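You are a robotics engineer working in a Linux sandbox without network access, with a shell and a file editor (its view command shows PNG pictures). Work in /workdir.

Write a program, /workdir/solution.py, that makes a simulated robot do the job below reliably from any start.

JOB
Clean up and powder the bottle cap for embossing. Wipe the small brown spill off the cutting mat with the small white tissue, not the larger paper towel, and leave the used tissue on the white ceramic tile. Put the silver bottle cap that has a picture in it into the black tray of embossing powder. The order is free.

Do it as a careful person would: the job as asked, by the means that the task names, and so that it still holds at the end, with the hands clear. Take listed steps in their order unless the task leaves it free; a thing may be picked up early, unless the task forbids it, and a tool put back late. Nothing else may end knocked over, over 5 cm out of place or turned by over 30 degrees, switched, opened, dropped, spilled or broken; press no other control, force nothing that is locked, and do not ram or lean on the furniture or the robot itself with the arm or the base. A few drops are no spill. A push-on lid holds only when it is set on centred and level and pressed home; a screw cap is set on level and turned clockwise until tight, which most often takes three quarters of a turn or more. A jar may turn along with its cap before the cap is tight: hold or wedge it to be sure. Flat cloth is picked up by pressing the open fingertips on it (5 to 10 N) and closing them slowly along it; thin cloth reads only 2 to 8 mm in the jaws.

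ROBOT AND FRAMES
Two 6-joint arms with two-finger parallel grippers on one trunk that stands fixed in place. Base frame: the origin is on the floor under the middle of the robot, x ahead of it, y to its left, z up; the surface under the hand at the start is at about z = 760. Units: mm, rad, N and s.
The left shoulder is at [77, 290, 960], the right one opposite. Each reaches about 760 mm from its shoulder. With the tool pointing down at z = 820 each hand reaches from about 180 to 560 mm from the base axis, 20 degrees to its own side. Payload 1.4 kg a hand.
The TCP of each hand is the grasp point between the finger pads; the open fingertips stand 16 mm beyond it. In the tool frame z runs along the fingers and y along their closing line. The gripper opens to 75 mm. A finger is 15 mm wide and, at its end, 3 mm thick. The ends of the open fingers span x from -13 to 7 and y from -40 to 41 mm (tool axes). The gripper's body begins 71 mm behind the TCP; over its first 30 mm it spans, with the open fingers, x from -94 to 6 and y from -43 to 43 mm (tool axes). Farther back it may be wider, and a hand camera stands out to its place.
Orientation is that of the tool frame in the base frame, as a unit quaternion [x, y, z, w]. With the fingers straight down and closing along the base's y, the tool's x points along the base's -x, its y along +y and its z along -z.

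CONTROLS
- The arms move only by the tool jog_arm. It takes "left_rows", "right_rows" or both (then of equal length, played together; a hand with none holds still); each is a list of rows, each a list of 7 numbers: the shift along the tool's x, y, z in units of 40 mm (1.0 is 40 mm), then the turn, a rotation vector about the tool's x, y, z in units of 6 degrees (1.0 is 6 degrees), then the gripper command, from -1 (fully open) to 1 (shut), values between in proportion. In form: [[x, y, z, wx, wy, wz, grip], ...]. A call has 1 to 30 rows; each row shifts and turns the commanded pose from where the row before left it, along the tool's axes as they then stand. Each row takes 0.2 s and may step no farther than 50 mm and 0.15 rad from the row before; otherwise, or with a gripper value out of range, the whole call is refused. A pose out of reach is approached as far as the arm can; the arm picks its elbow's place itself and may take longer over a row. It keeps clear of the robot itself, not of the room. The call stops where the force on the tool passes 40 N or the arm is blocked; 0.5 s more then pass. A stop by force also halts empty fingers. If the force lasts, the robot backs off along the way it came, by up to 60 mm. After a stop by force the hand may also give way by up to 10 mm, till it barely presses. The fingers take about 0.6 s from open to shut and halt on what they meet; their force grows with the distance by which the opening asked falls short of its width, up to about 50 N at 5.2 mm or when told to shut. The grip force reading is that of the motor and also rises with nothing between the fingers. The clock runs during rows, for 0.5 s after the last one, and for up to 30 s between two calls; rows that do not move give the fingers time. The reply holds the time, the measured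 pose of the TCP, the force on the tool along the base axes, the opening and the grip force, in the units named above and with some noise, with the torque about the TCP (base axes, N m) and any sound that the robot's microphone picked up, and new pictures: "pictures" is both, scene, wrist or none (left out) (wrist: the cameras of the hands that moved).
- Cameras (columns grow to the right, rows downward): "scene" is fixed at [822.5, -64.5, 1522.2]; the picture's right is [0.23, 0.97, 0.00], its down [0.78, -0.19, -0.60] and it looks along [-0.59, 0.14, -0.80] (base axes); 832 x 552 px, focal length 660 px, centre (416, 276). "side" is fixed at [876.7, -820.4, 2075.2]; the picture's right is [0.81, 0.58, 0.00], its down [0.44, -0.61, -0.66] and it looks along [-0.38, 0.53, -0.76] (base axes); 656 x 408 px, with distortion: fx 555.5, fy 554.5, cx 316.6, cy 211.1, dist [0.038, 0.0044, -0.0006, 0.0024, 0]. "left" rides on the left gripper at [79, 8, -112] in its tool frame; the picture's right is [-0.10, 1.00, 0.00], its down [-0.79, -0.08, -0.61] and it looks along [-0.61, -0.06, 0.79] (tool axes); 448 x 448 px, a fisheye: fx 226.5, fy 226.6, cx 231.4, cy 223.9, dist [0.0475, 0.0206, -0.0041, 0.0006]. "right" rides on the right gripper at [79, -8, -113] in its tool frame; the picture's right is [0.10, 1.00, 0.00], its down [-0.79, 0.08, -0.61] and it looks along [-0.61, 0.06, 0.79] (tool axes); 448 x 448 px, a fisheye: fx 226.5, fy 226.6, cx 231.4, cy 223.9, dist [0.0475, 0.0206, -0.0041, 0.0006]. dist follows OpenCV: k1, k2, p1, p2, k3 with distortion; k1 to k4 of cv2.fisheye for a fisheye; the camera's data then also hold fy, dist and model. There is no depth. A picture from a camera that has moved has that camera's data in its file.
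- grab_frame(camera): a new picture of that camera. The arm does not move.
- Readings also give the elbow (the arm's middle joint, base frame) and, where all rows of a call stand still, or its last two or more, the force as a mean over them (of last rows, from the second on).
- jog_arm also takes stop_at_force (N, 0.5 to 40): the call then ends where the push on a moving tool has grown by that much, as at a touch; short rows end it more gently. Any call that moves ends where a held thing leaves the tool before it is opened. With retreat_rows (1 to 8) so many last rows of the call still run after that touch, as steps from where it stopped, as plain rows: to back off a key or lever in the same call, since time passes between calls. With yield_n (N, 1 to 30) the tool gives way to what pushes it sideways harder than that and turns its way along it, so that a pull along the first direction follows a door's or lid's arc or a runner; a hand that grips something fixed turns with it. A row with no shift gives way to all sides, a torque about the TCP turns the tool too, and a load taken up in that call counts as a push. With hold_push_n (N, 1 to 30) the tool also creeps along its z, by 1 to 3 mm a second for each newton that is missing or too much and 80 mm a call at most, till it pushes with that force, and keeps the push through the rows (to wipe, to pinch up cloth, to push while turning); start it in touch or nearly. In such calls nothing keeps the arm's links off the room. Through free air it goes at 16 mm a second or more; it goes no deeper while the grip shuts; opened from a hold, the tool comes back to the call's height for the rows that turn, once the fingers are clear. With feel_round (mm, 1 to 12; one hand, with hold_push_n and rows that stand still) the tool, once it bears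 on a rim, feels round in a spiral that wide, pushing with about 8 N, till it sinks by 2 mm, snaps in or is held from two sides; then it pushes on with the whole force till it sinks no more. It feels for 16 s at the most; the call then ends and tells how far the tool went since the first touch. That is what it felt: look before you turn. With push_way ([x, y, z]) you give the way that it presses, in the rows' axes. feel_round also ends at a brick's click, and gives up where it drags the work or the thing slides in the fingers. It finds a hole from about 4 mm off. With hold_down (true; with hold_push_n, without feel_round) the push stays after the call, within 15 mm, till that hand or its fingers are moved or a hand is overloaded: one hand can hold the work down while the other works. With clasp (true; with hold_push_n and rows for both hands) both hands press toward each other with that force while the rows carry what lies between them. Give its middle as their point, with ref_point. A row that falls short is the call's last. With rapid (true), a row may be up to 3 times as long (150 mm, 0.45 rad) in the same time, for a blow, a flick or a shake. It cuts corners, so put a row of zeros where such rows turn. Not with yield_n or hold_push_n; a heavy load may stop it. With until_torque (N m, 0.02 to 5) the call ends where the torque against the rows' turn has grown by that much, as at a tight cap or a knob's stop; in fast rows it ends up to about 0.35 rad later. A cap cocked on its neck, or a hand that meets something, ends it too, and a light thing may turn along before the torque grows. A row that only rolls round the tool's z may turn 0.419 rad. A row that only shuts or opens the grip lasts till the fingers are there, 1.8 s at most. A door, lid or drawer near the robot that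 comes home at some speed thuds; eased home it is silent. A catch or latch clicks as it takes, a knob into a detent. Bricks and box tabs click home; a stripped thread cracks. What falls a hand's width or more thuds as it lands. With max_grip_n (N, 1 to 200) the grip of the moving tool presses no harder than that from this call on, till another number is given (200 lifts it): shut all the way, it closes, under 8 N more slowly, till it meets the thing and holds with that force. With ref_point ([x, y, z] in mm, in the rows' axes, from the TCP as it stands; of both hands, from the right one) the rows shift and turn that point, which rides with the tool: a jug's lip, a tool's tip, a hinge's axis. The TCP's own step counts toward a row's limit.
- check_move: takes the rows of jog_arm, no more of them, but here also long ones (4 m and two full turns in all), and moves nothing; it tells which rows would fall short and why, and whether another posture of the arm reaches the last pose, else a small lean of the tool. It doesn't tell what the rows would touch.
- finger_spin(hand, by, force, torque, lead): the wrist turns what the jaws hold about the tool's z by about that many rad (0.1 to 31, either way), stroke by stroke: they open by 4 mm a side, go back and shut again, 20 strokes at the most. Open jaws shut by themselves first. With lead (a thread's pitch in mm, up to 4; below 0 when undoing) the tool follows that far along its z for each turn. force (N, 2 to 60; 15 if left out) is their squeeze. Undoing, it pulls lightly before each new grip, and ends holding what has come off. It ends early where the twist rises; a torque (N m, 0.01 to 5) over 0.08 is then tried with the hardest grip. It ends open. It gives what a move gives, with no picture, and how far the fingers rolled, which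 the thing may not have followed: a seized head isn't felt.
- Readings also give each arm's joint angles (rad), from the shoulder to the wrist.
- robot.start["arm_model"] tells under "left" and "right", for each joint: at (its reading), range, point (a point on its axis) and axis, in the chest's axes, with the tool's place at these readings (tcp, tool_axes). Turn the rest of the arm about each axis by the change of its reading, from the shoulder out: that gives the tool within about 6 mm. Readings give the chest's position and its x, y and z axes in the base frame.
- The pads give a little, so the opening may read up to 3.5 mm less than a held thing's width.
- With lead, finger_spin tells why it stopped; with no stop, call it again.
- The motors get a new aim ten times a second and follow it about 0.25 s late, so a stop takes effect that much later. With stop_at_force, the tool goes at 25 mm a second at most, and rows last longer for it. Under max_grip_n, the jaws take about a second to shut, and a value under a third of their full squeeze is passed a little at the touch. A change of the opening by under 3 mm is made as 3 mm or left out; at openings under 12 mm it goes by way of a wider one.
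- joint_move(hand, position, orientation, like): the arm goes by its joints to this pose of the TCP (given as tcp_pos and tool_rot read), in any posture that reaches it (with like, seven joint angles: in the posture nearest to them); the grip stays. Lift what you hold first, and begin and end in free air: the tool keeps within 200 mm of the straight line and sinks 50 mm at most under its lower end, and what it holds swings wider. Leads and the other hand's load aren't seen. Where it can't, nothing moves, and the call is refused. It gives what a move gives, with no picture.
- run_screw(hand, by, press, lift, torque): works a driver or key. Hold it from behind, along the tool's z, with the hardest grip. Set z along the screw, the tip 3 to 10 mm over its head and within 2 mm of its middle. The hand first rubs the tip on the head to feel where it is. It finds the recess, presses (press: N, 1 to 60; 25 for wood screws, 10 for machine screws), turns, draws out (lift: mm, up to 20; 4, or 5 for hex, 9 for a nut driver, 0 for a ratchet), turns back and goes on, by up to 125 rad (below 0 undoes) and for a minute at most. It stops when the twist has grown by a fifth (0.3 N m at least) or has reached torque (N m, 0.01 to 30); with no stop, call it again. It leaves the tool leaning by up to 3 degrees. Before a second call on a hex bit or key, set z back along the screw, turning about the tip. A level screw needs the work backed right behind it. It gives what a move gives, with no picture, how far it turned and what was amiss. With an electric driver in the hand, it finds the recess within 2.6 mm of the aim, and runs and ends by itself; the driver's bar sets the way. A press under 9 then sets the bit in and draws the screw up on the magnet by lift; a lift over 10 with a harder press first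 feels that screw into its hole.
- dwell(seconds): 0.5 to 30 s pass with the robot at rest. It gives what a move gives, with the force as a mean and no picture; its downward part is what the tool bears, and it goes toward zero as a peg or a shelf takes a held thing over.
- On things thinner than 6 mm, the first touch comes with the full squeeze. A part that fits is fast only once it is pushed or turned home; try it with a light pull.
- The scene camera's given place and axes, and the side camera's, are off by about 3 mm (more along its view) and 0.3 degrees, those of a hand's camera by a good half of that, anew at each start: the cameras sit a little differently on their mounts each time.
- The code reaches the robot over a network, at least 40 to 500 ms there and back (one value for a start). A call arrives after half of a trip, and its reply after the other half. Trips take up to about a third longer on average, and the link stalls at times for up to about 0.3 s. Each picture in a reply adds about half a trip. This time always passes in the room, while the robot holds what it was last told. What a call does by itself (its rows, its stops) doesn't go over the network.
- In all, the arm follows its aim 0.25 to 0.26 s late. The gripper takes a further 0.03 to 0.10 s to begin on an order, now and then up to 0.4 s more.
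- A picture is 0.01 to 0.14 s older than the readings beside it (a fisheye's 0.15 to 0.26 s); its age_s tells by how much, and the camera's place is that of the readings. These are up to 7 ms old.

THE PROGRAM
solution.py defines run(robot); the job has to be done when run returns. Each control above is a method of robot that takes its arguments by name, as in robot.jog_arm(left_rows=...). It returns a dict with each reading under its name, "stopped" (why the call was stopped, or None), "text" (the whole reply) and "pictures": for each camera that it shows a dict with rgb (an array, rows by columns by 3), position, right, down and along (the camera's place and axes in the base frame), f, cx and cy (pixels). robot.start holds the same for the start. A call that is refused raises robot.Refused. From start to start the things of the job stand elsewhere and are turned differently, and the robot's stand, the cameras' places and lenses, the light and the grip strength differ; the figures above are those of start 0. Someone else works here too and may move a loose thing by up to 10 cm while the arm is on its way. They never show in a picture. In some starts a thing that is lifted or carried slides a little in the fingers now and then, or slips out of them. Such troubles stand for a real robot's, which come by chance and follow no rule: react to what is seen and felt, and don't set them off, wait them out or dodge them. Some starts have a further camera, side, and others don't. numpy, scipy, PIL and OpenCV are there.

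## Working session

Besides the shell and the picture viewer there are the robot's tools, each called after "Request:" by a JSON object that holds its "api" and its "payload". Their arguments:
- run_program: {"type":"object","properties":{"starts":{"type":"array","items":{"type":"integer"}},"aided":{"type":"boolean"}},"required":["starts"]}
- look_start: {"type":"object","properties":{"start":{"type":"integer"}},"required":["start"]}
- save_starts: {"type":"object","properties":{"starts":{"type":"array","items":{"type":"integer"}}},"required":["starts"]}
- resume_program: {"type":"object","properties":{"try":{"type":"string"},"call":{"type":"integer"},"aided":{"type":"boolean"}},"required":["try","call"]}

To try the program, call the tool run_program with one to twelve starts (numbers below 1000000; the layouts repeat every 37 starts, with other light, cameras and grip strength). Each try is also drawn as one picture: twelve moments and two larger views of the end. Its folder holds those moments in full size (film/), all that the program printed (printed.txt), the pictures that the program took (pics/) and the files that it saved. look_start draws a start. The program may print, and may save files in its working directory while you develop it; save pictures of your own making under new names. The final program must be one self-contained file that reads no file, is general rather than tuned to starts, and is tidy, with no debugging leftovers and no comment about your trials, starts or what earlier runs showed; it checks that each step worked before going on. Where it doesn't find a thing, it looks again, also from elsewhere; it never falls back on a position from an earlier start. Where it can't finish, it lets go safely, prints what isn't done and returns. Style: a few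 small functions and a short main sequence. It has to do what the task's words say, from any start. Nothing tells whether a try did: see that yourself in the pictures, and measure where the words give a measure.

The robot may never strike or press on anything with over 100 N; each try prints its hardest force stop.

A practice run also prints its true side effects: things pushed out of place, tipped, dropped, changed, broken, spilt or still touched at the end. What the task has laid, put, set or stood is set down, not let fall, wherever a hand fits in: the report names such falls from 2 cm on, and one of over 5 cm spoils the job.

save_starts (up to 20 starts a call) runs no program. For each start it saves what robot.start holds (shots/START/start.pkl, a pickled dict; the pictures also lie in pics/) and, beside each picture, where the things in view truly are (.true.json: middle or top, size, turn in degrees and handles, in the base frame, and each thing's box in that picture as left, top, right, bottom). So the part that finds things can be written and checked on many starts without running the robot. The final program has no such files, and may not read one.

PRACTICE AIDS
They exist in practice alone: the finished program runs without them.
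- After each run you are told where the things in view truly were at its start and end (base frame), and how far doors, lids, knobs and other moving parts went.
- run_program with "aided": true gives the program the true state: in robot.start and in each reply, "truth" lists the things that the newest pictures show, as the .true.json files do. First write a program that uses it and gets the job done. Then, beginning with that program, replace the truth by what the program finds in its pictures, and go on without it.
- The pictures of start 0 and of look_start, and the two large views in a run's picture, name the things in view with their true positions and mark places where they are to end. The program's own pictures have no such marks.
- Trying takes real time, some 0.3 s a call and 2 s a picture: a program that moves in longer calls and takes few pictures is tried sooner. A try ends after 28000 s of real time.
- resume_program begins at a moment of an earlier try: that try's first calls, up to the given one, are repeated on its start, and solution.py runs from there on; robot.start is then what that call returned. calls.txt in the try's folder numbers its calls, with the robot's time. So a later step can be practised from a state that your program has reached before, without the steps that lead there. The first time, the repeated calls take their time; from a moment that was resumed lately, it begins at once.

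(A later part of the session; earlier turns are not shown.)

```bash
cd /workdir/dev; cat p_hand.py; cat build.sh; cat devwrap.py
```

```text
# ---------------------------------------------------------------- moving a hand

class Trouble(Exception):
    """A step has not worked."""


class Hand:
    """One arm, steered by the point between its fingertips, in the frame of the chart."""

    def __init__(self, robot, name):
        self.robot, self.name, self.reading = robot, name, robot.start
        self.base = np.array(robot.start["arm_model"][name]["point"][0]) + robot.start["chest position"]
        self.chart, self.aligned, self.parked = None, False, False
        self.turn_error, self.shift_error = np.eye(3), np.zeros(3)
        self.gap, self.held = 75.0, None
        self.gripped_at, self.grip_offset = self.base, np.zeros(3)

    def read(self, key):
        return np.array(self.reading[f"{self.name}_{key}"], float)

    @property
    def frame(self):
        return self.turn_error @ Rotation.from_quat(self.read("tool_rot")).as_matrix()

    @property
    def tip(self):
        return self.read("tcp_pos") + self.shift_error + self.frame @ TIP

    def reach(self, point):
        return apart(point, self.base)

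    def lean_for(self, point, twist=0.0):
        """How far the fingers have to lean outward to reach the point, in degrees."""
        needed = 0.225 * (self.reach(point) - 455) + 0.05 * max(point[2] - MAT_Z - 60, 0)
        return max(needed / np.cos(np.radians(twist)), 20)

    def frame_for(self, point, twist=0.0):
        """Fingers down with a level closing line, heading away from the arm's base but for the twist."""
        x, y, _ = point - self.base
        angles = np.degrees(np.arctan2(y, x)) + twist, 180 - min(self.lean_for(point, twist), 45)
        return Rotation.from_euler("ZY", angles, degrees=True).as_matrix()

    def jog(self, shift=np.zeros(3), frame=None, gap=None, step=8.0, rows=1, rest=0, **options):
        """Shift the fingertips along the base axes, while turning into a frame and going to an opening."""
        frame = self.frame if frame is None else frame
        gap = self.gap if gap is None else gap
        shift = shift + (self.frame - frame) @ TIP
        turn = Rotation.from_matrix(self.frame.T @ frame).as_rotvec()
        count = int(np.ceil(max(np.linalg.norm(shift) / step, np.linalg.norm(turn) / 0.09, rows, 1)))
        plan = []
        for i, opening in enumerate(np.linspace(self.gap, gap, count + 1)[1:]):
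            axes = Rotation.from_quat(self.read("tool_rot")) * Rotation.from_rotvec(turn * i / count)
            plan.append([*axes.inv().apply(shift) / count / 40, *np.degrees(turn) / count / 6, 1 - opening / 37.5])
        plan = np.array(plan + [[0] * 6 + plan[-1][6:]] * rest).tolist()
        self.gap, self.parked = gap, False
        for first in range(0, len(plan), 30):
            self.reading = self.robot.jog_arm(**{f"{self.name}_rows": plan[first:first + 30]}, **options)
            if self.held and (self.read("finger_gap") < self.held.thinnest or self.read("gripper_force") < 1.5):
                lost, self.held = self.held, None
                lost.at = level(self.tip, MAT_Z)
                raise Trouble(f"the {lost.name} is not in the fingers")
            if self.reading["stopped"]:
                raise Trouble(f"the {self.name} arm stopped: {self.reading['stopped']}")

    def go(self, point, frame=None, within=12.0, **options):
        """Move by what the hand lacks of this pose, up to four times, which takes up the joints' lag."""
        frame = self.frame if frame is None else frame
        for gain in (1, 0.7, 0.7, 0.7):
            self.jog(gain * (point - self.tip), frame, **options)
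            if np.linalg.norm(point - self.tip) < within:
                return
        if np.linalg.norm(point - self.tip) > within + 12:
            raise Trouble(f"the {self.name} hand does not get where it is sent")

    def rise(self):
        """Straight up, clear of everything on the desk."""
        if self.tip[2] < MAT_Z + CARRY - 15:
            self.go(level(self.tip, MAT_Z + CARRY), within=15, step=10)

    def swing(self, ahead, aside):
        """To a high point, so far ahead of the arm's base and so far out to its side."""
        point = level(self.base + [ahead, aside * np.sign(self.base[1]), 0], MAT_Z + 200)
        self.go(point, self.frame_for(point), 40, step=25)

    def travel(self, point, height, twist=0.0, **options):
        """Up, and across to this height over a place."""
        if self.parked:
            self.swing(240, 130)
        self.rise()
        point = level(point, MAT_Z + height)
        self.go(point, self.frame_for(point, twist), step=15 if self.held else 25, **options)

    def park(self):
        """Round to the arm's own side, clear of the other arm and of the cameras' view."""
        if not self.parked:
            self.rise()
            self.swing(240, 130)
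            self.swing(0, 280)
            self.parked = True

    def press(self, depth):
        """Rest the fingertips on what lies below, the command this far beyond, drawing back as the wrist gives."""
        along = self.frame[:, 2]
        way = -UP + 0.9 * level(along, 0) / along[2]
        command = self.tip[2]
        for _ in range(8):
            pressed = self.tip[2] - command
            if pressed > depth - 1.5 and (self.tip[2] < MAT_Z + 6 or pressed > depth + 4):
                break
            down = max(depth + 1 - pressed, 5)
            command -= down
            self.jog(down * way, step=5, rest=1)
        if abs(self.tip[2] - MAT_Z) > 16:
            raise Trouble(f"the {self.name} hand did not come down on the desk")

    def fit(self, pic, raw, centre):
        """Match, turn and shift of the hand's true pose against the one that is read, starting from a guess."""
        fitted, match, share = refine_alignment(pic, self.chart, centre)
        axes = [[p[key] for key in ("right", "down", "along")] for p in (fitted, raw)]
        turn, tcp = Rotation.align_vectors(*axes)[0], self.read("tcp_pos")
        shift = fitted["position"] + turn.apply(tcp - raw["position"]) - tcp
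        likely = match + share > 1.17 and np.linalg.norm(shift) < 24 and turn.magnitude() < 0.15
        return match * likely, turn.as_matrix(), shift

    def look(self, align=True):
        """A picture of the hand's camera; laying it over the chart tells where the hand truly is."""
        raw = self.robot.grab_frame(camera=self.name)["pictures"][self.name]
        pic = displaced(raw, self.turn_error, self.read("tcp_pos"), self.shift_error)
        centre = level((pic["position"] + self.tip) / 2, MAT_Z)
        if align:
            fits = [self.fit(pic, raw, centre)]
            if not self.aligned or fits[0][0] < 0.65:
                spread = ((-2, 0, 2), 9) if self.aligned else ((-6, -3, 0, 3, 6), 25)
                fits = fits * self.aligned + [self.fit(search_alignment(pic, self.chart, centre, *spread), raw, centre)]
            match, turn, shift = max(fits, key=lambda fit: fit[0])
            if match > 0.55:
                self.turn_error, self.shift_error, self.aligned = turn, shift, True
        return displaced(raw, self.turn_error, self.read("tcp_pos"), self.shift_error)
cd /workdir/dev; cat vis.py p_head.py p_det.py p_hand.py m2.py devwrap.py $* > ../solution.py; python -m py_compile ../solution.py


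# ---- development logging (not part of the final program)
import pickle, traceback
np.set_printoptions(precision=1, suppress=True, linewidth=200)
LOG = []; TXT = open('log.txt', 'w')
def log(*a): print(*a, file=TXT, flush=True)
def angles(R):
    a = Rotation.from_matrix(R @ np.diag([-1, 1, -1.])).as_euler('ZXY', degrees=True); return np.array([a[0], -a[2], a[1]])
import sys
def _who():
    f = sys._getframe(2); n = []
    while f and f.f_code.co_name not in ('run',) and len(n) < 2:
        if f.f_code.co_name not in ('go', '_m', '_g', '<genexpr>', '<lambda>', '_s'): n.append(f.f_code.co_name[:9])
        f = f.f_back
    return '/'.join(n[::-1])
_jog, _look, _go = Hand.jog, Hand.look, Hand.go
def _g(s, point, *a, **k):
    s._goal = point
    try: return _go(s, point, *a, **k)
    finally: s._goal = None
def _m(s, *a, **k):
    try: return _jog(s, *a, **k)
    finally: _ml(s)
def _ml(s):
    g = getattr(s, '_goal', None)
    log(f"    {s.name[0]} {_who():19s} t={s.reading['time']:.0f} at", s.tip, angles(s.frame), 'off', '-' if g is None else s.tip - g, 'F', s.read('wrist_force'), 'gap', s.read('finger_gap'), s.read('gripper_force'), s.reading['stopped'] or '', *[f'!{k}: {v}' for k, v in s.reading.items() if 'reach' in k or 'short' in k or 'sound' in k or 'clear' in k])
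def _l(s, *a, **k):
    pic = _look(s, *a, **k)
    LOG.append((_who(), s.name, s.tip, s.frame, {'pictures': {s.name: pic}, s.name + '_tcp_pos': s.read('tcp_pos')}))
    log(f"#{len(LOG):<3d}{s.name[0]} {_who():19s} look at", s.tip, angles(s.frame), 'match %.2f %.2f err' % getattr(s, "match", (-1, -1)), s.shift_error, Rotation.from_matrix(s.turn_error).as_rotvec(degrees=True))
    return pic
Hand.jog, Hand.look, Hand.go = _m, _l, _g
_fit = Hand.fit
def _f(s, *a):
    r = _fit(s, *a); s.match = (r[0], 0); return r
Hand.fit = _f
_print = print
def print(*a, **k):
    if not k: log('TROUBLE', *a)
    _print(*a, **k)
def _spy(name, show):
    f = globals()[name]
    def _s(*a, **k):
        r = f(*a, **k); show(r, *a); return r
    globals()[name] = _s
_spy('locate', lambda r, h, t: log('found', t.name, r.at))
_spy('plan_grip', lambda r, h, t, g: log('PLAN', r[0].name, r[1], t.at))
_spy('approach', lambda r, h, t, w: (log('target', t.name, t.at, 'lead %.1f' % ((t.at - h.tip) @ np.cross(h.frame[:, 1], UP)), 'lean %.0f' % angles(h.frame)[1], 'offset', h.grip_offset),))
_spy('stain', lambda r, *a: log('RES', len(LOG), '%d %.2f' % tuple(r[0])))
_spy('tissue_offset', lambda r, *a: log('cream %.0f' % r))
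_spy('bears_cap', lambda r, *a: log('red', r))
_spy('find_tray', lambda r, p, n, reach: log('tray', r and r.at - n))
_spy('overview', lambda r, h, c='scene': LOG.append(('chart', c, None, None, {'pictures': {c: r}})))
_run = run
def run(robot):
    try: _run(robot)
    except Exception: log(traceback.format_exc()); raise
    finally: pickle.dump(LOG, open('log.pkl', 'wb'))
```

```bash
cd /workdir/dev; cat vis.py p_det.py; cat gl.py; ls
```

```text
"""Wipe up the spill with the small tissue, leave the tissue on the tile and put the picture cap in the powder.

A picture of the fixed camera serves as a chart of the cutting mat. Laying the pictures of the hands' cameras over
it tells where the hands truly are. Lengths are in mm.
"""
import itertools
from types import SimpleNamespace

import cv2
import numpy as np
from scipy.spatial.transform import Rotation

MAT_Z, TILE_Z, POWDER_Z = 762.0, 767.0, 773.0
CARRY = 80.0                                # height over the mat at which a hand clears everything
UP = np.array([0.0, 0.0, 1.0])
TIP = np.array([5.0, 0.0, 16.0])            # the fingertips' lowest corner, in the tool frame
MIDDLE = np.array([490.0, 0.0, MAT_Z])      # the middle of what both hands reach
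LOOKOUTS = [(500, -90), (490, 130), (380, -150), (400, 260), (560, 0)]
CLOSE, ANYWHERE = 130, 330                  # how far around a place a search goes
TRIES = 10


def apart(a, b):
    return np.hypot(*(a - b)[:2])


def level(point, z):
    return np.append(point[:2], z)


# ---------------------------------------------------------------- cameras

def project(pic, points):
    """Pixel coordinates of base-frame points."""
    d = np.asarray(points, float) - pic["position"]
    x, y, z = d @ pic["right"], d @ pic["down"], d @ pic["along"]
    k = pic.get("dist", np.zeros(5))
    if pic.get("model") == "fisheye":
        r = np.hypot(x, y) + 1e-9
        t = np.arctan2(r, z)
        s = t * np.polyval([*k[::-1], 1], t * t) / r
        u, v = x * s, y * s
    else:
        x, y = x / np.maximum(z, 1), y / np.maximum(z, 1)
        r2 = x * x + y * y
        s = 1 + r2 * (k[0] + r2 * (k[1] + r2 * k[4]))
        u = x * s + 2 * k[2] * x * y + k[3] * (r2 + 2 * x * x)
        v = y * s + 2 * k[3] * x * y + k[2] * (r2 + 2 * y * y)
    return np.stack([pic["cx"] + pic["f"] * u, pic["cy"] + pic.get("fy", pic["f"]) * v], -1)


def plane(centre, half, z=MAT_Z):
    """A level square of points 1 mm apart; rows run along x, columns along y."""
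    steps = np.arange(-half, half + 1)
    x, y = np.meshgrid(centre[0] + steps, centre[1] + steps, indexing="ij")
    return np.stack([x, y, np.full(x.shape, z)], -1)


def top_view(pic, points):
    """The picture resampled at these points; black where it shows nothing."""
    return cv2.remap(pic["rgb"], project(pic, points).astype(np.float32), None, cv2.INTER_CUBIC)


def displaced(pic, turn, pivot, shift):
    """The same picture with its camera turned about a pivot and shifted."""
    axes = {key: turn @ pic[key] for key in ("right", "down", "along")}
    return {**pic, **axes, "position": pivot + turn @ (pic["position"] - pivot) + shift}


def markings(view, blur):
    """The fine print and the coarse patches of a top view, free of shading; zero on dark things."""
    grey = np.log(view.astype(np.float32).mean(-1) + 8)
    fine = np.clip(grey - cv2.medianBlur((grey * 44).astype(np.uint8), 9) / np.float32(44), -0.12, 0.12)
    lit = cv2.erode((grey > np.percentile(grey, 75) - 0.8).astype(np.uint8), np.ones((11, 11)))
    return [(cv2.GaussianBlur(g, (0, 0), blur) - cv2.GaussianBlur(g, (0, 0), 6)) * lit for g in (fine, grey)]


def search_alignment(pic, chart, centre, turns, slack):
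    """Coarse camera pose: the turn, height and shift at which the mat best fits the chart."""
    wanted, points = markings(top_view(chart, plane(centre, 85 + slack)), 2), plane(centre, 85)
    best, best_score = pic, -np.inf
    for *angles, lift in itertools.product(turns, turns, turns, np.array([-0.36, 0, 0.36]) * slack):
        guess = displaced(pic, Rotation.from_rotvec(angles, degrees=True).as_matrix(), centre, lift * UP)
        seen = markings(top_view(guess, points), 2)
        scores = sum(cv2.matchTemplate(a, b, cv2.TM_CCOEFF_NORMED) for a, b in zip(wanted, seen))
        if scores.max() > best_score:
            row, column = np.unravel_index(scores.argmax(), scores.shape)
            best, best_score = displaced(guess, np.eye(3), centre, [row - slack, column - slack, 0]), scores.max()
    return best


def refine_alignment(pic, chart, centre):
    """Fine camera pose by Gauss-Newton steps on the mat's print; also the correlation and the share of the view used."""
    points = plane(centre, 90)
    for blur in (2.5, 1.2):
        wanted = markings(top_view(chart, points), blur)[0]
        for _ in range(6):
            seen = markings(top_view(pic, points), blur)[0]
            used = cv2.erode((wanted * seen != 0).astype(np.uint8), np.ones((3, 3))) > 0
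            if used.mean() < 0.15:
                return pic, 0.0, 0.0
            gx, gy = (g[used] for g in np.gradient((wanted + seen) / 2))
            ray = points[used] - pic["position"]
            slope = np.stack([gx, gy, -(gx * ray[:, 0] + gy * ray[:, 1]) / ray[:, 2]], -1)
            jacobian = np.hstack([slope, np.cross(points[used] - centre, slope)])
            step = np.linalg.lstsq(jacobian, (seen - wanted)[used], rcond=None)[0]
            pic = displaced(pic, Rotation.from_rotvec(step[3:]).as_matrix(), centre, step[:3])
    return pic, np.corrcoef(wanted[used], seen[used])[0, 1], used.mean()


# ---------------------------------------------------------------- finding things

def disc(radius):
    return cv2.getStructuringElement(cv2.MORPH_ELLIPSE, (2 * radius + 1, 2 * radius + 1))


def describe(outline, view, points):
    """Place, size and colour (relative to its surroundings) of one patch of a top view."""
    x, y, w, h = cv2.boundingRect(outline)
    x0, y0 = max(x - 10, 0), max(y - 10, 0)
    crop = view[y0:y + h + 10, x0:x + w + 10] + 1.0
    mask = cv2.drawContours(np.zeros(crop.shape[:2], np.uint8), [outline - [x0, y0]], 0, 1, -1)
    inner, outer = crop[mask > 0], crop[cv2.dilate(mask, disc(8)) > cv2.dilate(mask, disc(3))]
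    (column, row), sides, _ = cv2.minAreaRect(outline)
    return SimpleNamespace(
        at=points[0, 0] + [row, column, 0], length=max(sides), width=min(sides),
        fill=cv2.contourArea(outline) / np.prod(sides),
        tone=np.median(inner, 0) / np.median(outer, 0), seen=np.mean(outer.max(-1) > 1))


def patches(pic, points, areas, dark=False):
    """The pale (or dark) patches of a top view, cut out at a ladder of thresholds on brightness and on colour."""
    view = top_view(pic, points)
    red, _, blue = cv2.split(cv2.GaussianBlur(view + np.float32(1), (0, 0), 0.8))
    for channel, levels in ((blue, np.geomspace(12, 245, 36)), (blue / red, np.geomspace(0.3, 1.3, 28))):
        for level in levels:
            mask = cv2.morphologyEx(((channel > level) != dark).astype(np.uint8), cv2.MORPH_OPEN, disc(2))
            for outline in cv2.findContours(mask, cv2.RETR_LIST, cv2.CHAIN_APPROX_NONE)[0]:
                inside = 0 < outline.min() and outline.max() < len(view) - 1
                if inside and areas[0] < -cv2.contourArea(outline, oriented=True) < areas[1]:
                    patch = describe(outline, view, points)
                    if patch.seen > 0.97:
                        yield patch


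def steadiest(found):
    """The patch that comes out at the most thresholds, or None."""
    found = list(found)
    groups = [[p for p in found if np.linalg.norm(p.at - q.at) < 6] for q in found]
    group = max(groups, key=len, default=[])
    return group[len(group) // 2] if len(group) > 1 else None


def find_tissue(pic, near, reach):
    return steadiest(p for p in patches(pic, plane(near, reach + 45, MAT_Z + 1), (1500, 3600))
                     if 50 < p.length < 70 and 36 < p.width < 54 and p.fill > 0.78 and p.tone[2] > 1.5)


def find_tile(pic, near, reach):
    return steadiest(p for p in patches(pic, plane(near, reach + 80, TILE_Z), (7000, 13000))
                     if 88 < p.width and p.length < 115 and p.fill > 0.9 and 1.15 < p.tone[2] / p.tone[0] and 0.7 < p.tone[0] < 2.2)


def find_tray(pic, near, reach):
    """The pale powder inside the black walls; its middle lies at half the walls' height."""
    return steadiest(p for p in patches(pic, plane(near, reach + 100, MAT_Z + 24), (6000, 18000))
                     if 105 < p.length < 170 and 65 < p.width < 125 and p.fill > 0.82 and p.tone[0] > 2.2)


def find_spill(pic, near, reach):
    return steadiest(p for p in patches(pic, plane(near, reach + 30), (150, 1500), dark=True)
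                     if p.length < 50 and p.fill > 0.6 and p.tone[2] < 0.5 and p.tone[0] > 1.3 * p.tone[1]
                     and p.tone[1] > 1.25 * p.tone[2] and p.tone[0] < 0.85)


def ring_mean(image, inner, outer, sector=None):
    """Mean over a ring (or one eighth of it) around every pixel."""
    x, y = np.mgrid[-outer:outer + 1, -outer:outer + 1]
    kernel = (inner <= np.hypot(x, y)) & (np.hypot(x, y) <= outer)
    if sector is not None:
        kernel &= np.round(np.arctan2(y, x) * 4 / np.pi) % 8 == sector
    return cv2.filter2D(image, -1, kernel.astype(np.float32) / kernel.sum())


def find_cap(pic, near, reach, face_down=False):
    """A pale disc with darker ground all round it and, unless it lies face down, a red picture in its middle."""
    points = plane(near, reach + 25, MAT_Z + 2)
    red, green, blue = cv2.split(np.log(top_view(pic, points).astype(np.float32) + 8))
    ground = np.array([ring_mean(blue, 19, 24, s) for s in range(8)])
    if face_down:
        score = ring_mean(blue, 0, 12) - ground.max(0)
        even = np.ptp(ground[:4] + ground[4:], axis=0) < 0.4
        fits = (score > 0.22) & even & (ground.mean(0) > np.median(blue) - 0.3)
    else:
        picture = ring_mean(red - green, 0, 8) - ring_mean(red - green, 12, 22)
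        pale = np.sort([ring_mean(blue, 8, 13, s) for s in range(8)] - ground, 0)[1]
        in_shadow = (picture > 0.28) & (pale > -0.2) & (np.linalg.norm(points - near, axis=-1) < 15)
        score, fits = picture + pale, (picture > 0.15) & (pale > 0.1) | in_shadow
    if fits.sum() < 10:
        return None
    best = points[np.unravel_index(np.where(fits, score, -1).argmax(), fits.shape)]
    rim = ring_mean(blue - green, 11, 16) - ring_mean(blue - green, 18, 22)
    rim[np.linalg.norm(points - best, axis=-1) > 7] = -1
    return SimpleNamespace(at=points[np.unravel_index(rim.argmax(), rim.shape)])


def find_handled_cap(pic, near, reach):
    """The cap once it has been handled: close to where it left the fingers, it may have turned over."""
    found = find_cap(pic, near, reach)
    return found if found or reach > CLOSE else find_cap(pic, near, min(reach, 90), face_down=True)


def find_handled_tissue(pic, near, reach):
    """The tissue once it has been handled: still flat, or else a crumpled pale patch close to the place."""
    flat, cap = find_tissue(pic, near, reach), find_cap(pic, near, 80)
    if flat or reach > CLOSE:
        return flat
    return steadiest(p for p in patches(pic, plane(near, 105, MAT_Z + 3), (250, 3600))
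                     if 14 < p.width and p.length < 75 and p.tone.min() > 1.15 and apart(p.at, near) < min(reach, 70)
                     and not (cap and apart(p.at, cap.at) < 20))


def find_room(pic, near, reach):
    """A bare spot close to a place."""
    points = plane(near, reach + 60)
    view = cv2.GaussianBlur(np.log(top_view(pic, points) + 8.0), (0, 0), 3)
    bare = np.abs(view - np.median(view, (0, 1))).max(-1) < 0.3
    room = cv2.distanceTransform(np.pad(bare[1:-1, 1:-1], 1).astype(np.uint8), cv2.DIST_L2, 5)
    worth = np.minimum(room, 60) - 0.3 * np.linalg.norm(points - near, axis=-1)
    return points[np.unravel_index(worth.argmax(), worth.shape)]


def stain(pic, centre):
    """The amount and the depth of brown on the mat around a place, and where its middle is."""
    points = plane(centre, 45)
    red, _, blue = cv2.split(cv2.GaussianBlur(np.log(top_view(pic, points) + 4.0), (0, 0), 1.5))
    brown = red - blue - np.median(red - blue)
    brown *= (brown > 0.09) & (red < np.median(red) + 0.05) & (np.linalg.norm(points - centre, axis=-1) < 42)
    middle = (np.tensordot(brown, points, 2) + centre) / (brown.sum() + 1)
    return np.array([brown.sum(), np.percentile(brown, 99.5)]), middle


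def tissue_offset(pic, at):
    """How far from the middle of the tile something cream shows on it."""
    points = plane(at, 44, TILE_Z)
    red, _, blue = cv2.split(cv2.GaussianBlur(np.log(top_view(pic, points) + 4.0), (0, 0), 1.2))
    cream = cv2.morphologyEx(red - blue, cv2.MORPH_TOPHAT, disc(20), borderType=cv2.BORDER_REPLICATE) > 0.13
    cream &= np.linalg.norm((points - at)[..., :2], axis=-1) < 42
    return apart(points[cream].mean(0), at) if cream.sum() > 80 else np.inf


def bears_cap(pic, at):
    """Whether the cap's crimped rim shows in the smooth powder."""
    grey = top_view(pic, plane(at, 70, POWDER_Z)).astype(np.float32).mean(-1)
    grey /= np.percentile(grey, 80)
    rough = np.abs(cv2.GaussianBlur(grey, (0, 0), 0.8) - cv2.GaussianBlur(grey, (0, 0), 2))
    rim, ground = np.min([[ring_mean(rough, 12, 18, s), ring_mean(grey, 20, 24, s)] for s in range(8)], 0)
    return np.max((rim * (ground > 0.5))[20:-20, 20:-20]) > 0.012


def tall_things(pic, at):
    """A map of the tall black things around a place: what is dark at both their heights."""
    greys = [cv2.blur(top_view(pic, plane(at, 170, MAT_Z + height)).mean(-1), (3, 3)) for height in (20, 42)]
    return np.maximum(*greys) < 0.45 * np.median(greys[0][greys[0] > 1])


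def footprint(frame):
    """On the same map, the room that the fingers, the hand's camera and its line of sight need up to that height."""
    side, slope = frame[:2, 1], -frame[:2, 2] / frame[2, 2]
    out = slope / np.linalg.norm(slope)
    back, front = -42 * slope - 6 * out, 30 * out
    corners = [back + 44 * side, back - 44 * side, front - 34 * side, front + 34 * side]
    needed = cv2.fillConvexPoly(np.zeros((341, 341), np.uint8), np.int32(170 + np.fliplr(corners)), 1)
    x, y, height = frame @ [73, 0, -128]
    cv2.line(needed, (170, 170), np.int32(170 + np.array([y, x]) * 42 / (height + 34)).tolist(), 1, 44)
    return cv2.circle(needed, (int(170 + y), int(170 + x)), 28, 1, -1) if height < 78 else needed
import glob,re,numpy as np
rows=[]
for d in sorted(glob.glob('../runs/*_start*')):
    if int(d[8:11])<36: continue
    try: T=open(d+'/log.txt').read().split('\n')
    except Exception: continue
    idx=[i for i,l in enumerate(T) if l.startswith('target cap')]
    for i in idx:
        m=re.match(r'target cap \[([^]]*)\] lead (\S+) lean (\S+)',T[i])
        if not m: continue
        at=np.array(m[1].split(),float); res='ok'; 
        for j in range(i+1,min(i+7,len(T))):
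            if 'not in the fingers' in T[j] and 'pick' in T[j-1]:
                res='MISS'
                nx=[l for l in T[j:] if l.startswith('found cap')]
                if nx:
                    q=np.array(re.search(r'\[([^]]*)\]',nx[0])[1].split(),float); yaw=np.radians(float(re.findall(r'\[([^]]*)\]',T[i-1])[1].split()[0]))
                    res+=' %+.0f'%((q-at)[:2]@[np.cos(yaw),np.sin(yaw)])
        rows.append((float(m[2]),int(m[3]),d[8:].replace('_start',':'),res))
rows.sort()
print(len(rows)); print(' | '.join('%.1f/%d%s'%(r[0],r[1],'' if r[3]=='ok' else ' '+r[3]+' '+r[2]) for r in rows))
build.sh
callat.py
cam.py
cm.py
det.py
devwrap.py
df.py
e1.py
e10.py
e11.py
e2.py
e3.py
e4.py
e5.py
e6.py
e7.py
e8.py
e9.py
ev.sh
full.py
gl.py
grips.py
h.png
h2.png
hs.py
hs2.py
kin.py
lib.py
m.py
m0.png
m1.py
m12.png
m16.png
m2.py
m4.png
m8.png
mk.py
old
p_det.py
p_det_old.py
p_hand.py
p_hand_old.py
p_head.py
reg0.py
show.py
sp.py
sq.py
t1.py
t2.py
t3.py
t4.py
t43.py
t44.py
t45.py
t46.py
t47.py
t48.py
t49.py
t5.py
t50.py
t51.py
t52.py
t53.py
t54.py
t55.py
t56.py
t57.py
t58.py
t59.py
t6.py
t60.py
t61.py
t62.py
t63.py
t7.py
tab.py
tabv.py
tdet.py
tdet0.py
tflip.py
tlock.py
top_a.png
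top_b.png
tops.py
treg.py
tst.py
ttile.py
twad.py
twad2.py
vis.py
vol.py
wad.py
wv.py
wv2.py
wv3.py
x10.py
x11.py
x12.py
x13.py
x14.py
x14b.py
x15.py
x16.py
x17.py
x18.py
x19.py
x2.py
x20.py
x21.py
x3.py
x4.py
x5.py
x6.py
x6b.py
x7.py
x7b.py
x8.py
x9.py
xa.py
xb.py
xlib.py
xw.py
z.py
z0.png
zt.py
zt2.py
```

```bash
cd /workdir/runs; for s in 201 203 204 205 206 209 210 211; do echo "=== $s"; grep -B7 "not in the fingers" 069_start$s/log.txt | cut -c1-190; done
```

```text
=== 201
    r pick/approach       t=217 at [625.7 -14.  785. ] [26.9 39.9 -0. ] off [3.7 3.1 5. ] F [ 0.1 -1.3  1.9] gap 46.0 0.2 
    r pick/approach       t=218 at [623.1 -16.2 768.7] [26.8 39.7 -0.1] off [1.2 0.8 0.7] F [0.4 1.2 1.4] gap 46.0 0.1 
    r approach/press      t=220 at [620.8 -16.6 762.3] [27.  41.7  0. ] off - F [4.7 0.8 3.5] gap 46.0 0.1 
    r approach/press      t=222 at [620.8 -16.9 762.2] [27.  42.9  0.1] off - F [5.8 1.7 4.4] gap 45.8 0.1 
target cap [622. -17. 762.] lead 1.0 lean 43 offset [0. 0. 0.]
    r powder_ca/pick      t=226 at [619.8 -16.3 762.1] [27.1 42.8  0.3] off - F [1.2 1.2 3.9] gap 0.7 0.6 
    r powder_ca/pick      t=228 at [619.8 -16.3 762.1] [27.1 42.8  0.3] off - F [0.4 0.3 3.4] gap 0.7 1.0 
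TROUBLE Trying again: the cap is not in the fingers
=== 203
    l approach/press      t=250 at [566.4  89.6 764. ] [-22.5  23.1  -0.1] off - F [ 3.6 -1.7  6.8] gap 43.9 0.1 
target cap [569.  89. 762.] lead 2.6 lean 23 offset [0. 0. 0.]
    l powder_ca/pick      t=254 at [567.4  89.9 763.8] [-22.6  23.3   0.1] off - F [-5.2  1.5  6.3] gap 31.7 6.2 
    l powder_ca/pick      t=256 at [567.5  90.1 763.8] [-22.6  23.3   0. ] off - F [-6.3  2.6  5.2] gap 31.5 14.4 
    l powder_ca/pick      t=258 at [560.9  92.4 765.5] [-22.6  21.7   0. ] off - F [-1.   0.7 -0.6] gap 31.3 14.7 
    l pick/rise           t=260 at [557.2  94.4 831.4] [-22.4  19.9  -0.1] off [ -3.7   2.  -10.6] F [ 5.7 -2.8 -1.9] gap 31.3 14.2 
    l put/travel          t=264 at [483.3 123.9 845.2] [11.2 20.2 -0.4] off [ 9.7 -2.7  3.2] F [-0.4  0.7 -0.1] gap 0.0 14.3 stopped in row 8 (left hand): the held thing left the tool; the c
TROUBLE Trying again: the cap is not in the fingers
=== 204
    r pick/approach       t=208 at [ 533.2 -101.3  764.7] [22.7 20.   0. ] off [ 0.1  0.5 -3.3] F [ 5.6  2.7 -0.7] gap 45.8 0.1 
    r pick/approach       t=209 at [ 533.2 -101.3  764.8] [22.7 20.   0. ] off [ 0.1  0.5 -3.2] F [ 5.   2.3 -0.8] gap 45.8 0.2 
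    r approach/press      t=211 at [ 533.2 -101.4  763.6] [22.6 21.  -0. ] off - F [2.7 1.5 4.2] gap 45.8 0.1 
target cap [ 535. -101.  762.] lead 1.8 lean 21 offset [0. 0. 0.]
    r powder_ca/pick      t=215 at [ 533.7 -101.9  763.6] [22.7 21.2 -0.2] off - F [1.5 1.5 3.3] gap 32.3 5.2 
    r powder_ca/pick      t=217 at [ 533.7 -101.9  763.5] [22.7 21.2 -0.2] off - F [-2.7  0.   3.5] gap 32.0 13.5 
    r powder_ca/pick      t=219 at [ 523.2 -105.9  768.2] [22.7 18.2 -0.2] off - F [-5.4 -2.5  0.4] gap 8.0 0.1 stopped in row 3 (right hand): the held thing left the tool; the commanded pos
TROUBLE Trying again: the cap is not in the fingers
--
    r pick/approach       t=273 at [ 531.4 -104.8  769.4] [ 7.5 20.   0.1] off [-0.2  0.2  1.4] F [1.3 0.2 1.3] gap 45.4 0.1 
    r approach/press      t=274 at [ 530.5 -104.3  763.2] [ 7.7 20.6  0.2] off - F [4.2 1.5 6.3] gap 45.4 0.1 
    r approach/press      t=276 at [ 530.5 -104.4  762.8] [ 7.6 21.   0. ] off - F [3.  1.5 7.3] gap 45.4 0.0 
target cap [ 534.2 -102.9  762. ] lead 4.0 lean 21 offset [-0.7 -1.9  0. ]
    r powder_ca/pick      t=280 at [ 532.1 -105.   762.6] [ 7.6 22.  -0. ] off - F [0.  1.4 6.4] gap 31.7 5.8 
    r powder_ca/pick      t=282 at [ 532.2 -104.7  762.7] [ 7.6 22.  -0. ] off - F [-0.5  0.   6.2] gap 31.4 13.6 
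    r powder_ca/pick      t=284 at [ 532.7 -104.9  774.8] [ 7.5 21.6 -0.1] off - F [4.7 2.4 1.4] gap 10.6 7.0 stopped in row 3 (right hand): the held thing left the tool; the commanded pose 
TROUBLE Trying again: the cap is not in the fingers
=== 205
    l pick/approach       t=206 at [589.6  34.5 768.7] [-26.7  31.2  -0.1] off [-0.6  0.2  0.7] F [-2.7  2.2  2.2] gap 44.5 0.0 
    l approach/press      t=208 at [588.   35.6 761.7] [-26.7  32.    0.1] off - F [ 3.5 -2.3  4.8] gap 44.5 0.1 
    l approach/press      t=209 at [587.9  35.5 761.4] [-26.6  33.    0. ] off - F [ 2.7 -0.4  7. ] gap 44.5 0.0 
target cap [591.  34. 762.] lead 3.4 lean 33 offset [0. 0. 0.]
    l powder_ca/pick      t=214 at [589.1  34.5 761.3] [-26.7  33.7   0.1] off - F [ 0.9 -0.2  5.6] gap 29.2 4.9 
    l powder_ca/pick      t=215 at [589.2  34.4 761.4] [-26.7  33.8  -0. ] off - F [ 1.4 -0.5  5.2] gap 28.8 13.1 
    l powder_ca/pick      t=217 at [583.9  36.5 762.9] [-26.7  32.3   0.1] off - F [ 4.4 -2.1 -0.9] gap 6.8 0.0 stopped in row 3 (left hand): the held thing left the tool; the commanded pose
TROUBLE Trying again: the cap is not in the fingers
=== 206
    l pick/approach       t=209 at [565.5  37.9 770.7] [-27.3  26.2  -0.4] off [-0.2 -1.8  2.7] F [ 1.8 -1.9  1.6] gap 44.9 0.1 
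    l pick/approach       t=210 at [564.   39.7 766.4] [-27.3  25.7  -0.2] off [-1.8  0.  -1.6] F [-4.   1.1  0.8] gap 44.9 0.0 
    l approach/press      t=212 at [562.7  40.2 761.2] [-27.4  26.6  -0.3] off - F [ 4.  -2.7  5.5] gap 44.9 0.1 
    l approach/press      t=213 at [562.7  40.2 760.8] [-27.4  27.   -0.3] off - F [ 2.6 -2.3  7.4] gap 44.9 0.1 
target cap [567.  39. 762.] lead 4.3 lean 27 offset [0. 0. 0.]
    l powder_ca/pick      t=218 at [565.7  41.5 760.6] [-27.2  27.7   0.2] off - F [-0.8  0.7  5.6] gap 0.0 31.2 
    l powder_ca/pick      t=219 at [565.7  41.5 760.6] [-27.2  27.7   0.2] off - F [-1.  -0.1  5.6] gap 0.0 31.3 
TROUBLE Trying again: the cap is not in the fingers
=== 209
    l approach/press      t=211 at [463.7  40.  761.7] [-32.8  20.7  -0.2] off - F [ 2.5 -1.5  8.3] gap 46.2 0.1 
target cap [467.  39. 762.] lead 3.3 lean 21 offset [0. 0. 0.]
    l powder_ca/pick      t=215 at [465.4  38.9 761.8] [-32.6  21.6  -0.3] off - F [-1.6  1.   7.7] gap 31.8 7.2 
    l powder_ca/pick      t=216 at [465.6  39.  761.9] [-32.6  21.6  -0.2] off - F [0.5 0.3 7.3] gap 31.8 15.7 
    l powder_ca/pick      t=218 at [461.2  42.  763.1] [-32.6  20.4  -0.2] off - F [-2.2  1.6 -0.6] gap 31.8 16.0 
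    l pick/rise           t=220 at [457.2  46.1 833.9] [-32.5  18.7  -0.2] off [-4.   4.2 -8.1] F [ 0.3 -0.5 -2.2] gap 31.8 15.6 
    l put/travel          t=223 at [455.2 123.7 847.5] [13.4 20.3 -0.4] off [ 1.7 -3.3  5.5] F [ 4.5 -3.1  0.4] gap 12.2 0.1 stopped in row 9 (left hand): the held thing left the tool; the c
TROUBLE Trying again: the cap is not in the fingers
=== 210
    l powder_ca/pick      t=262 at [580.3  20.  766.3] [-28.3  32.8   0.2] off - F [ 3.  -1.7 -0.5] gap 31.2 15.1 
    l pick/rise           t=264 at [574.4  24.8 826.2] [-28.3  30.6   0.2] off [ -6.    4.8 -15.8] F [-5.8  4.3 -2.4] gap 31.2 14.8 
    l pick/rise           t=266 at [579.4  21.  840.7] [-28.3  33.   -0. ] off [-0.9  1.  -1.3] F [11.4 -7.3 -0.9] gap 31.2 14.6 
    l put/travel          t=268 at [491.6  33.2 844.1] [ 5.5 20.1 -0.5] off [ 1.8 -0.4  2.1] F [ 8.4 -6.5 -1. ] gap 31.2 14.1 
#27 l powder_ca/put       look at [491.6  33.2 844.1] [ 5.5 20.1 -0.5] match 0.79 0.00 err [ 8.6 15.8 -5.7] [-0.3  3.6  1.1]
tray [-4.1  4.5  0. ]
    l put/set_down        t=272 at [498.7  60.5 837.4] [ 0.2 20.2  0.1] off [-41.3 -97.9  22.4] F [-3.4  3.2 -1.1] gap 0.0 18.5 stopped in row 5 (left hand): the held thing left the tool; th
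TROUBLE Trying again: the cap is not in the fingers
=== 211
    l approach/press      t=312 at [486.4   4.5 761.9] [-34.6  20.4  -0.2] off - F [ 4.8 -4.3  6. ] gap 45.1 0.1 
    l approach/press      t=313 at [486.3   4.4 761.5] [-34.6  20.7  -0.3] off - F [ 2.9 -3.3  7.4] gap 45.1 0.0 
target cap [490.   2. 762.] lead 4.4 lean 21 offset [0. 0. 0.]
    l powder_ca/pick      t=317 at [487.4   3.7 761.2] [-34.7  21.   -0.3] off - F [-0.7  0.2  6.9] gap 31.5 7.6 
    l powder_ca/pick      t=319 at [487.4   3.6 761.2] [-34.6  21.1  -0.3] off - F [-2.8  1.1  5.8] gap 31.1 15.3 
    l powder_ca/pick      t=320 at [481.9   8.  762.8] [-34.7  19.5  -0.3] off - F [-2.4  1.9 -0.9] gap 31.1 15.0 
    l pick/rise           t=323 at [479.9   9.3 833.5] [-34.6  18.   -0.1] off [-2.   1.3 -8.5] F [-3.   2.6 -2.7] gap 31.8 0.4 
TROUBLE Trying again: the cap is not in the fingers
```

```bash
cd /workdir/runs; grep -A22 -m1 "not in the fingers" 069_start211/log.txt | cut -c1-330; echo; cat 069_start211/calls.txt | sed -n '/ 31[0-9]\./,/ 34[0-9]\./p' | cut -c1-250 | head -30
```

```text
TROUBLE Trying again: the cap is not in the fingers
    l locate/travel       t=325 at [518.  197.8 884.5] [-12.4  20.8   0.3] off [ 2.2 -0.8  2.5] F [ 4.  -0.4 -0.5] gap 31.1 14.7 
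#33 l powder_ca/locate    look at [518.  197.8 884.5] [-12.4  20.8   0.3] match 0.80 0.00 err [ 0.1  6.2 -2.2] [ 1.4 -0.1 -0.4]
tray [ 0.9 10.6  0. ]
found tray [545.9 202.7 786. ]
red False
    l park/swing          t=330 at [323.  408.8 956.8] [24.2 20.3 -0.6] off [ 23.2 -21.1  -5.2] F [1.6 1.2 1.3] gap 11.5 0.0 stopped in row 13 (left hand): the held thing left the tool; the commanded pose is now the measured one
TROUBLE Trying again: the left arm stopped: stopped in row 13 (left hand): the held thing left the tool; the commanded pose is now the measured one
    l locate/travel       t=333 at [517.3 209.9 885.1] [-11.   20.4   0.2] off [0.8 1.3 3.1] F [-10.5   2.4  -1.5] gap 0.0 0.1 
#34 l powder_ca/locate    look at [517.3 209.9 885.1] [-11.   20.4   0.2] match 0.80 0.00 err [ 0.1  6.2 -2.2] [ 1.4 -0.1 -0.4]
tray [-2.1 -0.7  0. ]
found tray [543.8 202.  786. ]
red False
    l park/swing          t=337 at [303.5 432.4 958.9] [28.4 19.8  0.6] off [ 3.7  2.5 -3.1] F [4.3 1.6 2. ] gap 0.0 0.1 
    l park/swing          t=340 at [ 59.6 574.6 958.8] [89.1 18.9 -0.1] off [-0.2 -5.3 -3.2] F [-0.2 -4.1 -1.8] gap 0.0 0.0 
    l travel/swing        t=344 at [298.8 434.7 962.6] [29.1 19.9  0.3] off [-1.   4.8  0.6] F [-1.5 -1.2 -0.6] gap 0.0 0.0 
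    l locate/travel       t=348 at [458.   30.5 884.6] [-34.3  20.7   0.6] off [2.7 4.2 2.6] F [ 0.1 -1.2  0.5] gap 0.0 0.1 
#36 l pick/locate         look at [461.2  32.6 885.3] [-34.3  20.   -0.4] match 0.87 0.00 err [ 3.7  8.5 -1.5] [ 1.   1.  -0.4]
    l park/swing          t=354 at [301.4 429.9 957.2] [28.1 19.1  0.9] off [ 1.6  0.  -4.8] F [-0.1  0.4 -3.8] gap 0.0 0.0 
    l park/swing          t=357 at [ 60.9 575.4 962.3] [89.6 19.4 -0.6] off [ 1.1 -4.5  0.3] F [ 0.  -3.  -2.2] gap 0.0 0.0 
    r travel/swing        t=363 at [ 296.1 -431.2  961.7] [-29.   19.8  -0.1] off [-3.7 -1.1 -0.3] F [-5.5  1.8 -3.2] gap 48.3 0.0 
    r views/travel        t=367 at [502.3 -92.5 893.8] [25.3 20.7 -0.7] off [ 2.3 -2.5  1.8] F [-10.1  -4.4  -2.9] gap 48.3 0.2 
#39 r locate/views        look at [499.9 -90.3 896.1] [25.2 20.8 -0.3] match 0.91 0.00 err [-4. -8. -1.] [-2.   1.7 -0.9]

144 311.6 s jog_arm
145 313.1 s jog_arm
146 317.3 s jog_arm
147 318.9 s jog_arm
148 320.2 s jog_arm
149 322.6 s jog_arm
150 325.1 s jog_arm
151 325.4 s grab_frame
152 329.6 s jog_arm
153 332.8 s jog_arm
154 333.1 s grab_frame
155 336.8 s jog_arm
156 340.0 s jog_arm
```

```bash
cd /workdir/runs; grep -A30 "has left\|held thing left" 069_start204/log.txt | cut -c1-260 | head -90
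```

```text
    r powder_ca/pick      t=219 at [ 523.2 -105.9  768.2] [22.7 18.2 -0.2] off - F [-5.4 -2.5  0.4] gap 8.0 0.1 stopped in row 3 (right hand): the held thing left the tool; the commanded pose is now the measured one
TROUBLE Trying again: the cap is not in the fingers
    r park/rise           t=222 at [ 520.2 -108.6  832.8] [22.6 17.2 -0.1] off [-3.1 -2.7 -9.2] F [-7.  -1.9 -2.5] gap 0.0 0.1 
    r park/swing          t=226 at [ 298.3 -428.9  959.8] [-28.8  20.    0.9] off [-1.8  0.9 -2.2] F [ 1.4  0.2 -2.2] gap 0.0 0.0 
    r park/swing          t=229 at [  65.9 -577.6  963.7] [-89.   20.4   1. ] off [5.8 2.2 1.7] F [-0.1  3.8 -3.7] gap 0.0 0.0 
    l travel/swing        t=232 at [297.4 429.5 961.2] [28.7 19.5  0.1] off [-2.7 -0.7 -0.8] F [-4.8 -2.4 -3.9] gap 74.9 0.1 
    l locate/travel       t=236 at [434.7  98.2 881.9] [-28.9  20.1   0.9] off [ 2.4  9.3 -0.1] F [-6.5  2.6 -1. ] gap 74.9 0.1 
#26 l powder_ca/locate    look at [434.7  98.2 881.9] [-28.9  20.1   0.9] match -1.00 -1.00 err [0. 0. 0.] [0. 0. 0.]
tray [0.6 2.7 0. ]
found tray [459.1  76.8 786. ]
red False
    l park/swing          t=240 at [304.4 426.6 954.8] [28.  19.2  0.3] off [ 4.3 -3.6 -7.2] F [ 0.2  0.  -1.1] gap 74.9 0.1 
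    l park/swing          t=243 at [ 62.  576.8 963.4] [89.4 19.3 -0.5] off [ 1.9 -3.4  1.4] F [ 0.6 -5.3 -2.9] gap 74.9 0.0 
    r travel/swing        t=246 at [ 297.4 -435.   962.1] [-29.5  19.3  -0.1] off [-2.7 -5.2  0.1] F [-2.8  1.  -2.8] gap 0.0 0.1 
    r locate/travel       t=250 at [ 496.3 -118.3  886.9] [22.2 20.5 -0.5] off [ 0.7 -0.7  4.9] F [-10.   -4.4  -1.9] gap 0.0 0.0 
#28 r pick/locate         look at [ 495.9 -118.6  886.9] [22.  20.8 -0.6] match 0.91 0.00 err [-1.8 -2.3  0.1] [-2.5 -0.7 -1.9]
found cap [ 533.2 -102.9  764. ]
    r park/swing          t=255 at [ 303.3 -432.9  953.2] [-28.   19.1  -0.6] off [ 3.2 -3.1 -8.8] F [-0.1  1.8 -1.8] gap 0.0 0.0 
    r park/swing          t=258 at [  62.8 -576.5  962.1] [-89.1  19.6   0.9] off [2.7 3.3 0.1] F [-0.7  5.1 -2.4] gap 0.0 0.1 
PLAN right -15 [ 533.2 -102.9  764. ]
    r travel/swing        t=262 at [ 296.6 -435.2  959.3] [-29.7  19.5  -0.4] off [-3.5 -5.4 -2.7] F [-4.1  1.2 -2.6] gap 0.0 0.1 
    r approach/travel     t=266 at [ 537.1 -101.2  849.8] [ 7.9 21.2 -0.1] off [3.8 1.7 7.8] F [-7.7 -3.2 -0.7] gap 45.4 0.0 
    r pick/approach       t=268 at [ 532.5 -102.8  824.4] [ 7.7 19.9 -0.2] off [-0.7  0.2  2.4] F [-2.  -1.8  1.9] gap 45.4 0.0 
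#30 r pick/approach       look at [ 534.2 -102.5  824.3] [ 8.  19.7 -0. ] match 0.81 0.00 err [-0.1 -2.1  0.1] [-2.4 -0.5 -1.6]
    r pick/approach       t=270 at [ 534.3 -102.2  797.2] [ 8.  19.8 -0. ] off [1.  0.7 1.2] F [-0.8  0.1  2. ] gap 45.4 0.0 
#31 r pick/approach       look at [ 534.2 -102.2  797.2] [ 8.  19.8 -0.1] match 0.80 0.00 err [-0.2 -2.1  0.2] [-2.4 -0.5 -1.6]
    r pick/approach       t=272 at [ 530.8 -105.1  779. ] [ 7.7 20.1 -0. ] off [-0.8 -0.  -1. ] F [3.7 1.5 1.1] gap 45.4 0.1 
    r pick/approach       t=273 at [ 531.4 -104.8  769.4] [ 7.5 20.   0.1] off [-0.2  0.2  1.4] F [1.3 0.2 1.3] gap 45.4 0.1 
    r approach/press      t=274 at [ 530.5 -104.3  763.2] [ 7.7 20.6  0.2] off - F [4.2 1.5 6.3] gap 45.4 0.1 
    r approach/press      t=276 at [ 530.5 -104.4  762.8] [ 7.6 21.   0. ] off - F [3.  1.5 7.3] gap 45.4 0.0 
target cap [ 534.2 -102.9  762. ] lead 4.0 lean 21 offset [-0.7 -1.9  0. ]
--
    r powder_ca/pick      t=284 at [ 532.7 -104.9  774.8] [ 7.5 21.6 -0.1] off - F [4.7 2.4 1.4] gap 10.6 7.0 stopped in row 3 (right hand): the held thing left the tool; the commanded pose is now the measured one
TROUBLE Trying again: the cap is not in the fingers
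    r park/rise           t=286 at [ 530.  -107.1  826.6] [ 7.5 20.4 -0.8] off [ -2.7  -2.2 -15.4] F [-1.2  0.3 -3.8] gap 3.8 10.2 
    r park/rise           t=288 at [ 533.3 -104.2  841.6] [ 7.6 21.7  0.1] off [ 0.5  0.8 -0.4] F [ 5.9  3.5 -0.5] gap 3.8 14.6 
    r park/swing          t=292 at [ 298.3 -428.6  957.5] [-28.7  19.3   0.7] off [-1.8  1.2 -4.5] F [ 1.6 -1.  -0.4] gap 3.8 15.0 
    r park/swing          t=295 at [  61.3 -578.1  962.4] [-89.  20.   1.] off [1.2 1.7 0.4] F [ 0.9  5.6 -2. ] gap 3.8 15.1 
    l travel/swing        t=298 at [296.5 431.2 959.8] [28.7 19.5  0. ] off [-3.6  1.  -2.2] F [0.8 1.4 0.6] gap 74.9 0.1 
    l locate/travel       t=302 at [434.   96.3 884.2] [-28.6  20.3   1. ] off [1.1 4.8 2.2] F [-5.6  3.2 -1.8] gap 74.9 0.1 
#32 l powder_ca/locate    look at [434.   96.3 884.2] [-28.6  20.3   1. ] match -1.00 -1.00 err [0. 0. 0.] [0. 0. 0.]
tray [-0.3 -0.3  0. ]
found tray [458.8  76.5 786. ]
red False
    l park/swing          t=306 at [306.8 429.6 959.5] [28.2 19.5  0.3] off [ 6.7 -0.6 -2.5] F [-1.2 -2.  -3.9] gap 74.9 0.0 
    l park/swing          t=309 at [ 61.8 578.  958.8] [89.2 19.2 -0.4] off [ 1.7 -2.2 -3.2] F [ 0.8 -5.5 -4. ] gap 74.9 0.1 
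    r travel/swing        t=313 at [ 297.  -435.8  962.3] [-30.   19.5  -0.4] off [-3.1 -6.   0.3] F [-3.3  0.1 -1.6] gap 3.8 15.2 
    r locate/travel       t=317 at [ 506.5 -118.2  887.9] [22.3 20.8 -0.3] off [ 1.5 -1.8  5.9] F [-9.7 -3.8 -2.4] gap 3.8 14.8 
#34 r pick/locate         look at [ 505.  -118.9  887.5] [21.9 20.8 -0.4] match 0.89 0.00 err [-1.7 -2.8 -0.3] [-2.5 -0.6 -2. ]
    r park/swing          t=321 at [ 303.2 -430.   954.9] [-28.1  18.8  -0.5] off [ 3.1 -0.2 -7.1] F [ 1.7  1.1 -1.4] gap 3.8 14.4 
    r park/swing          t=325 at [  61.7 -576.3  964.1] [-89.   19.9   0.9] off [1.6 3.5 2.1] F [ 0.7  2.9 -2.5] gap 3.8 15.4 
    r travel/swing        t=330 at [ 298.4 -435.   959.8] [-29.6  19.6  -0.4] off [-1.7 -5.2 -2.2] F [-0.4 -1.3 -0.8] gap 3.8 14.7 
    r views/travel        t=334 at [501.2 -91.5 899.3] [25.3 21.  -0.5] off [ 1.2 -1.5  7.3] F [-9.7 -4.9 -2.2] gap 3.8 15.0 
#37 r locate/views        look at [500.6 -91.  899.5] [25.4 21.1 -0.6] match 0.88 0.00 err [-2.2 -2.3 -0. ] [-2.6 -0.7 -2. ]
    r park/swing          t=339 at [ 305.1 -430.7  953.7] [-27.8  19.1  -0.5] off [ 5.  -0.9 -8.3] F [-0.8  1.2 -2.5] gap 3.8 14.9 
    r park/swing          t=343 at [  62.6 -577.1  965. ] [-89.   19.8   0.5] off [2.5 2.7 3. ] F [ 1.5  5.4 -3. ] gap 3.8 14.3 
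    l travel/swing        t=346 at [298.  433.9 961.2] [28.8 19.5  0.1] off [-2.1  3.7 -0.8] F [-4.5 -2.2 -3.4] gap 74.9 0.0 
    l views/travel        t=350 at [491.8 133.3 893.2] [-21.   20.4   0.7] off [1.8 3.3 1.2] F [-6.6  3.4 -1.2] gap 74.9 0.0 
#38 l locate/views        look at [491.8 133.3 893.2] [-21.   20.4   0.7] match 0.00 0.00 err [0. 0. 0.] [0. 0. 0.]
    l park/swing          t=359 at [303.7 430.9 955.6] [27.9 19.1  0.6] off [ 3.6  0.7 -6.4] F [ 1.2 -0.3 -0.6] gap 74.9 0.1 
    l park/swing          t=362 at [ 61.1 576.5 963.4] [89.5 19.5 -0.7] off [ 1.  -3.7  1.4] F [ 1.2 -3.  -0.7] gap 74.9 0.0 
    r travel/swing        t=365 at [ 297.9 -434.2  960.8] [-29.8  19.9  -0.3] off [-2.2 -4.4 -1.2] F [-3.3  2.8 -3.3] gap 3.8 14.9 
    r views/travel        t=368 at [ 377.5 -154.1  892.8] [24.8 19.8 -0.3] off [-2.5 -4.1  0.8] F [-2.8 -1.5 -1. ] gap 3.8 14.6 
```

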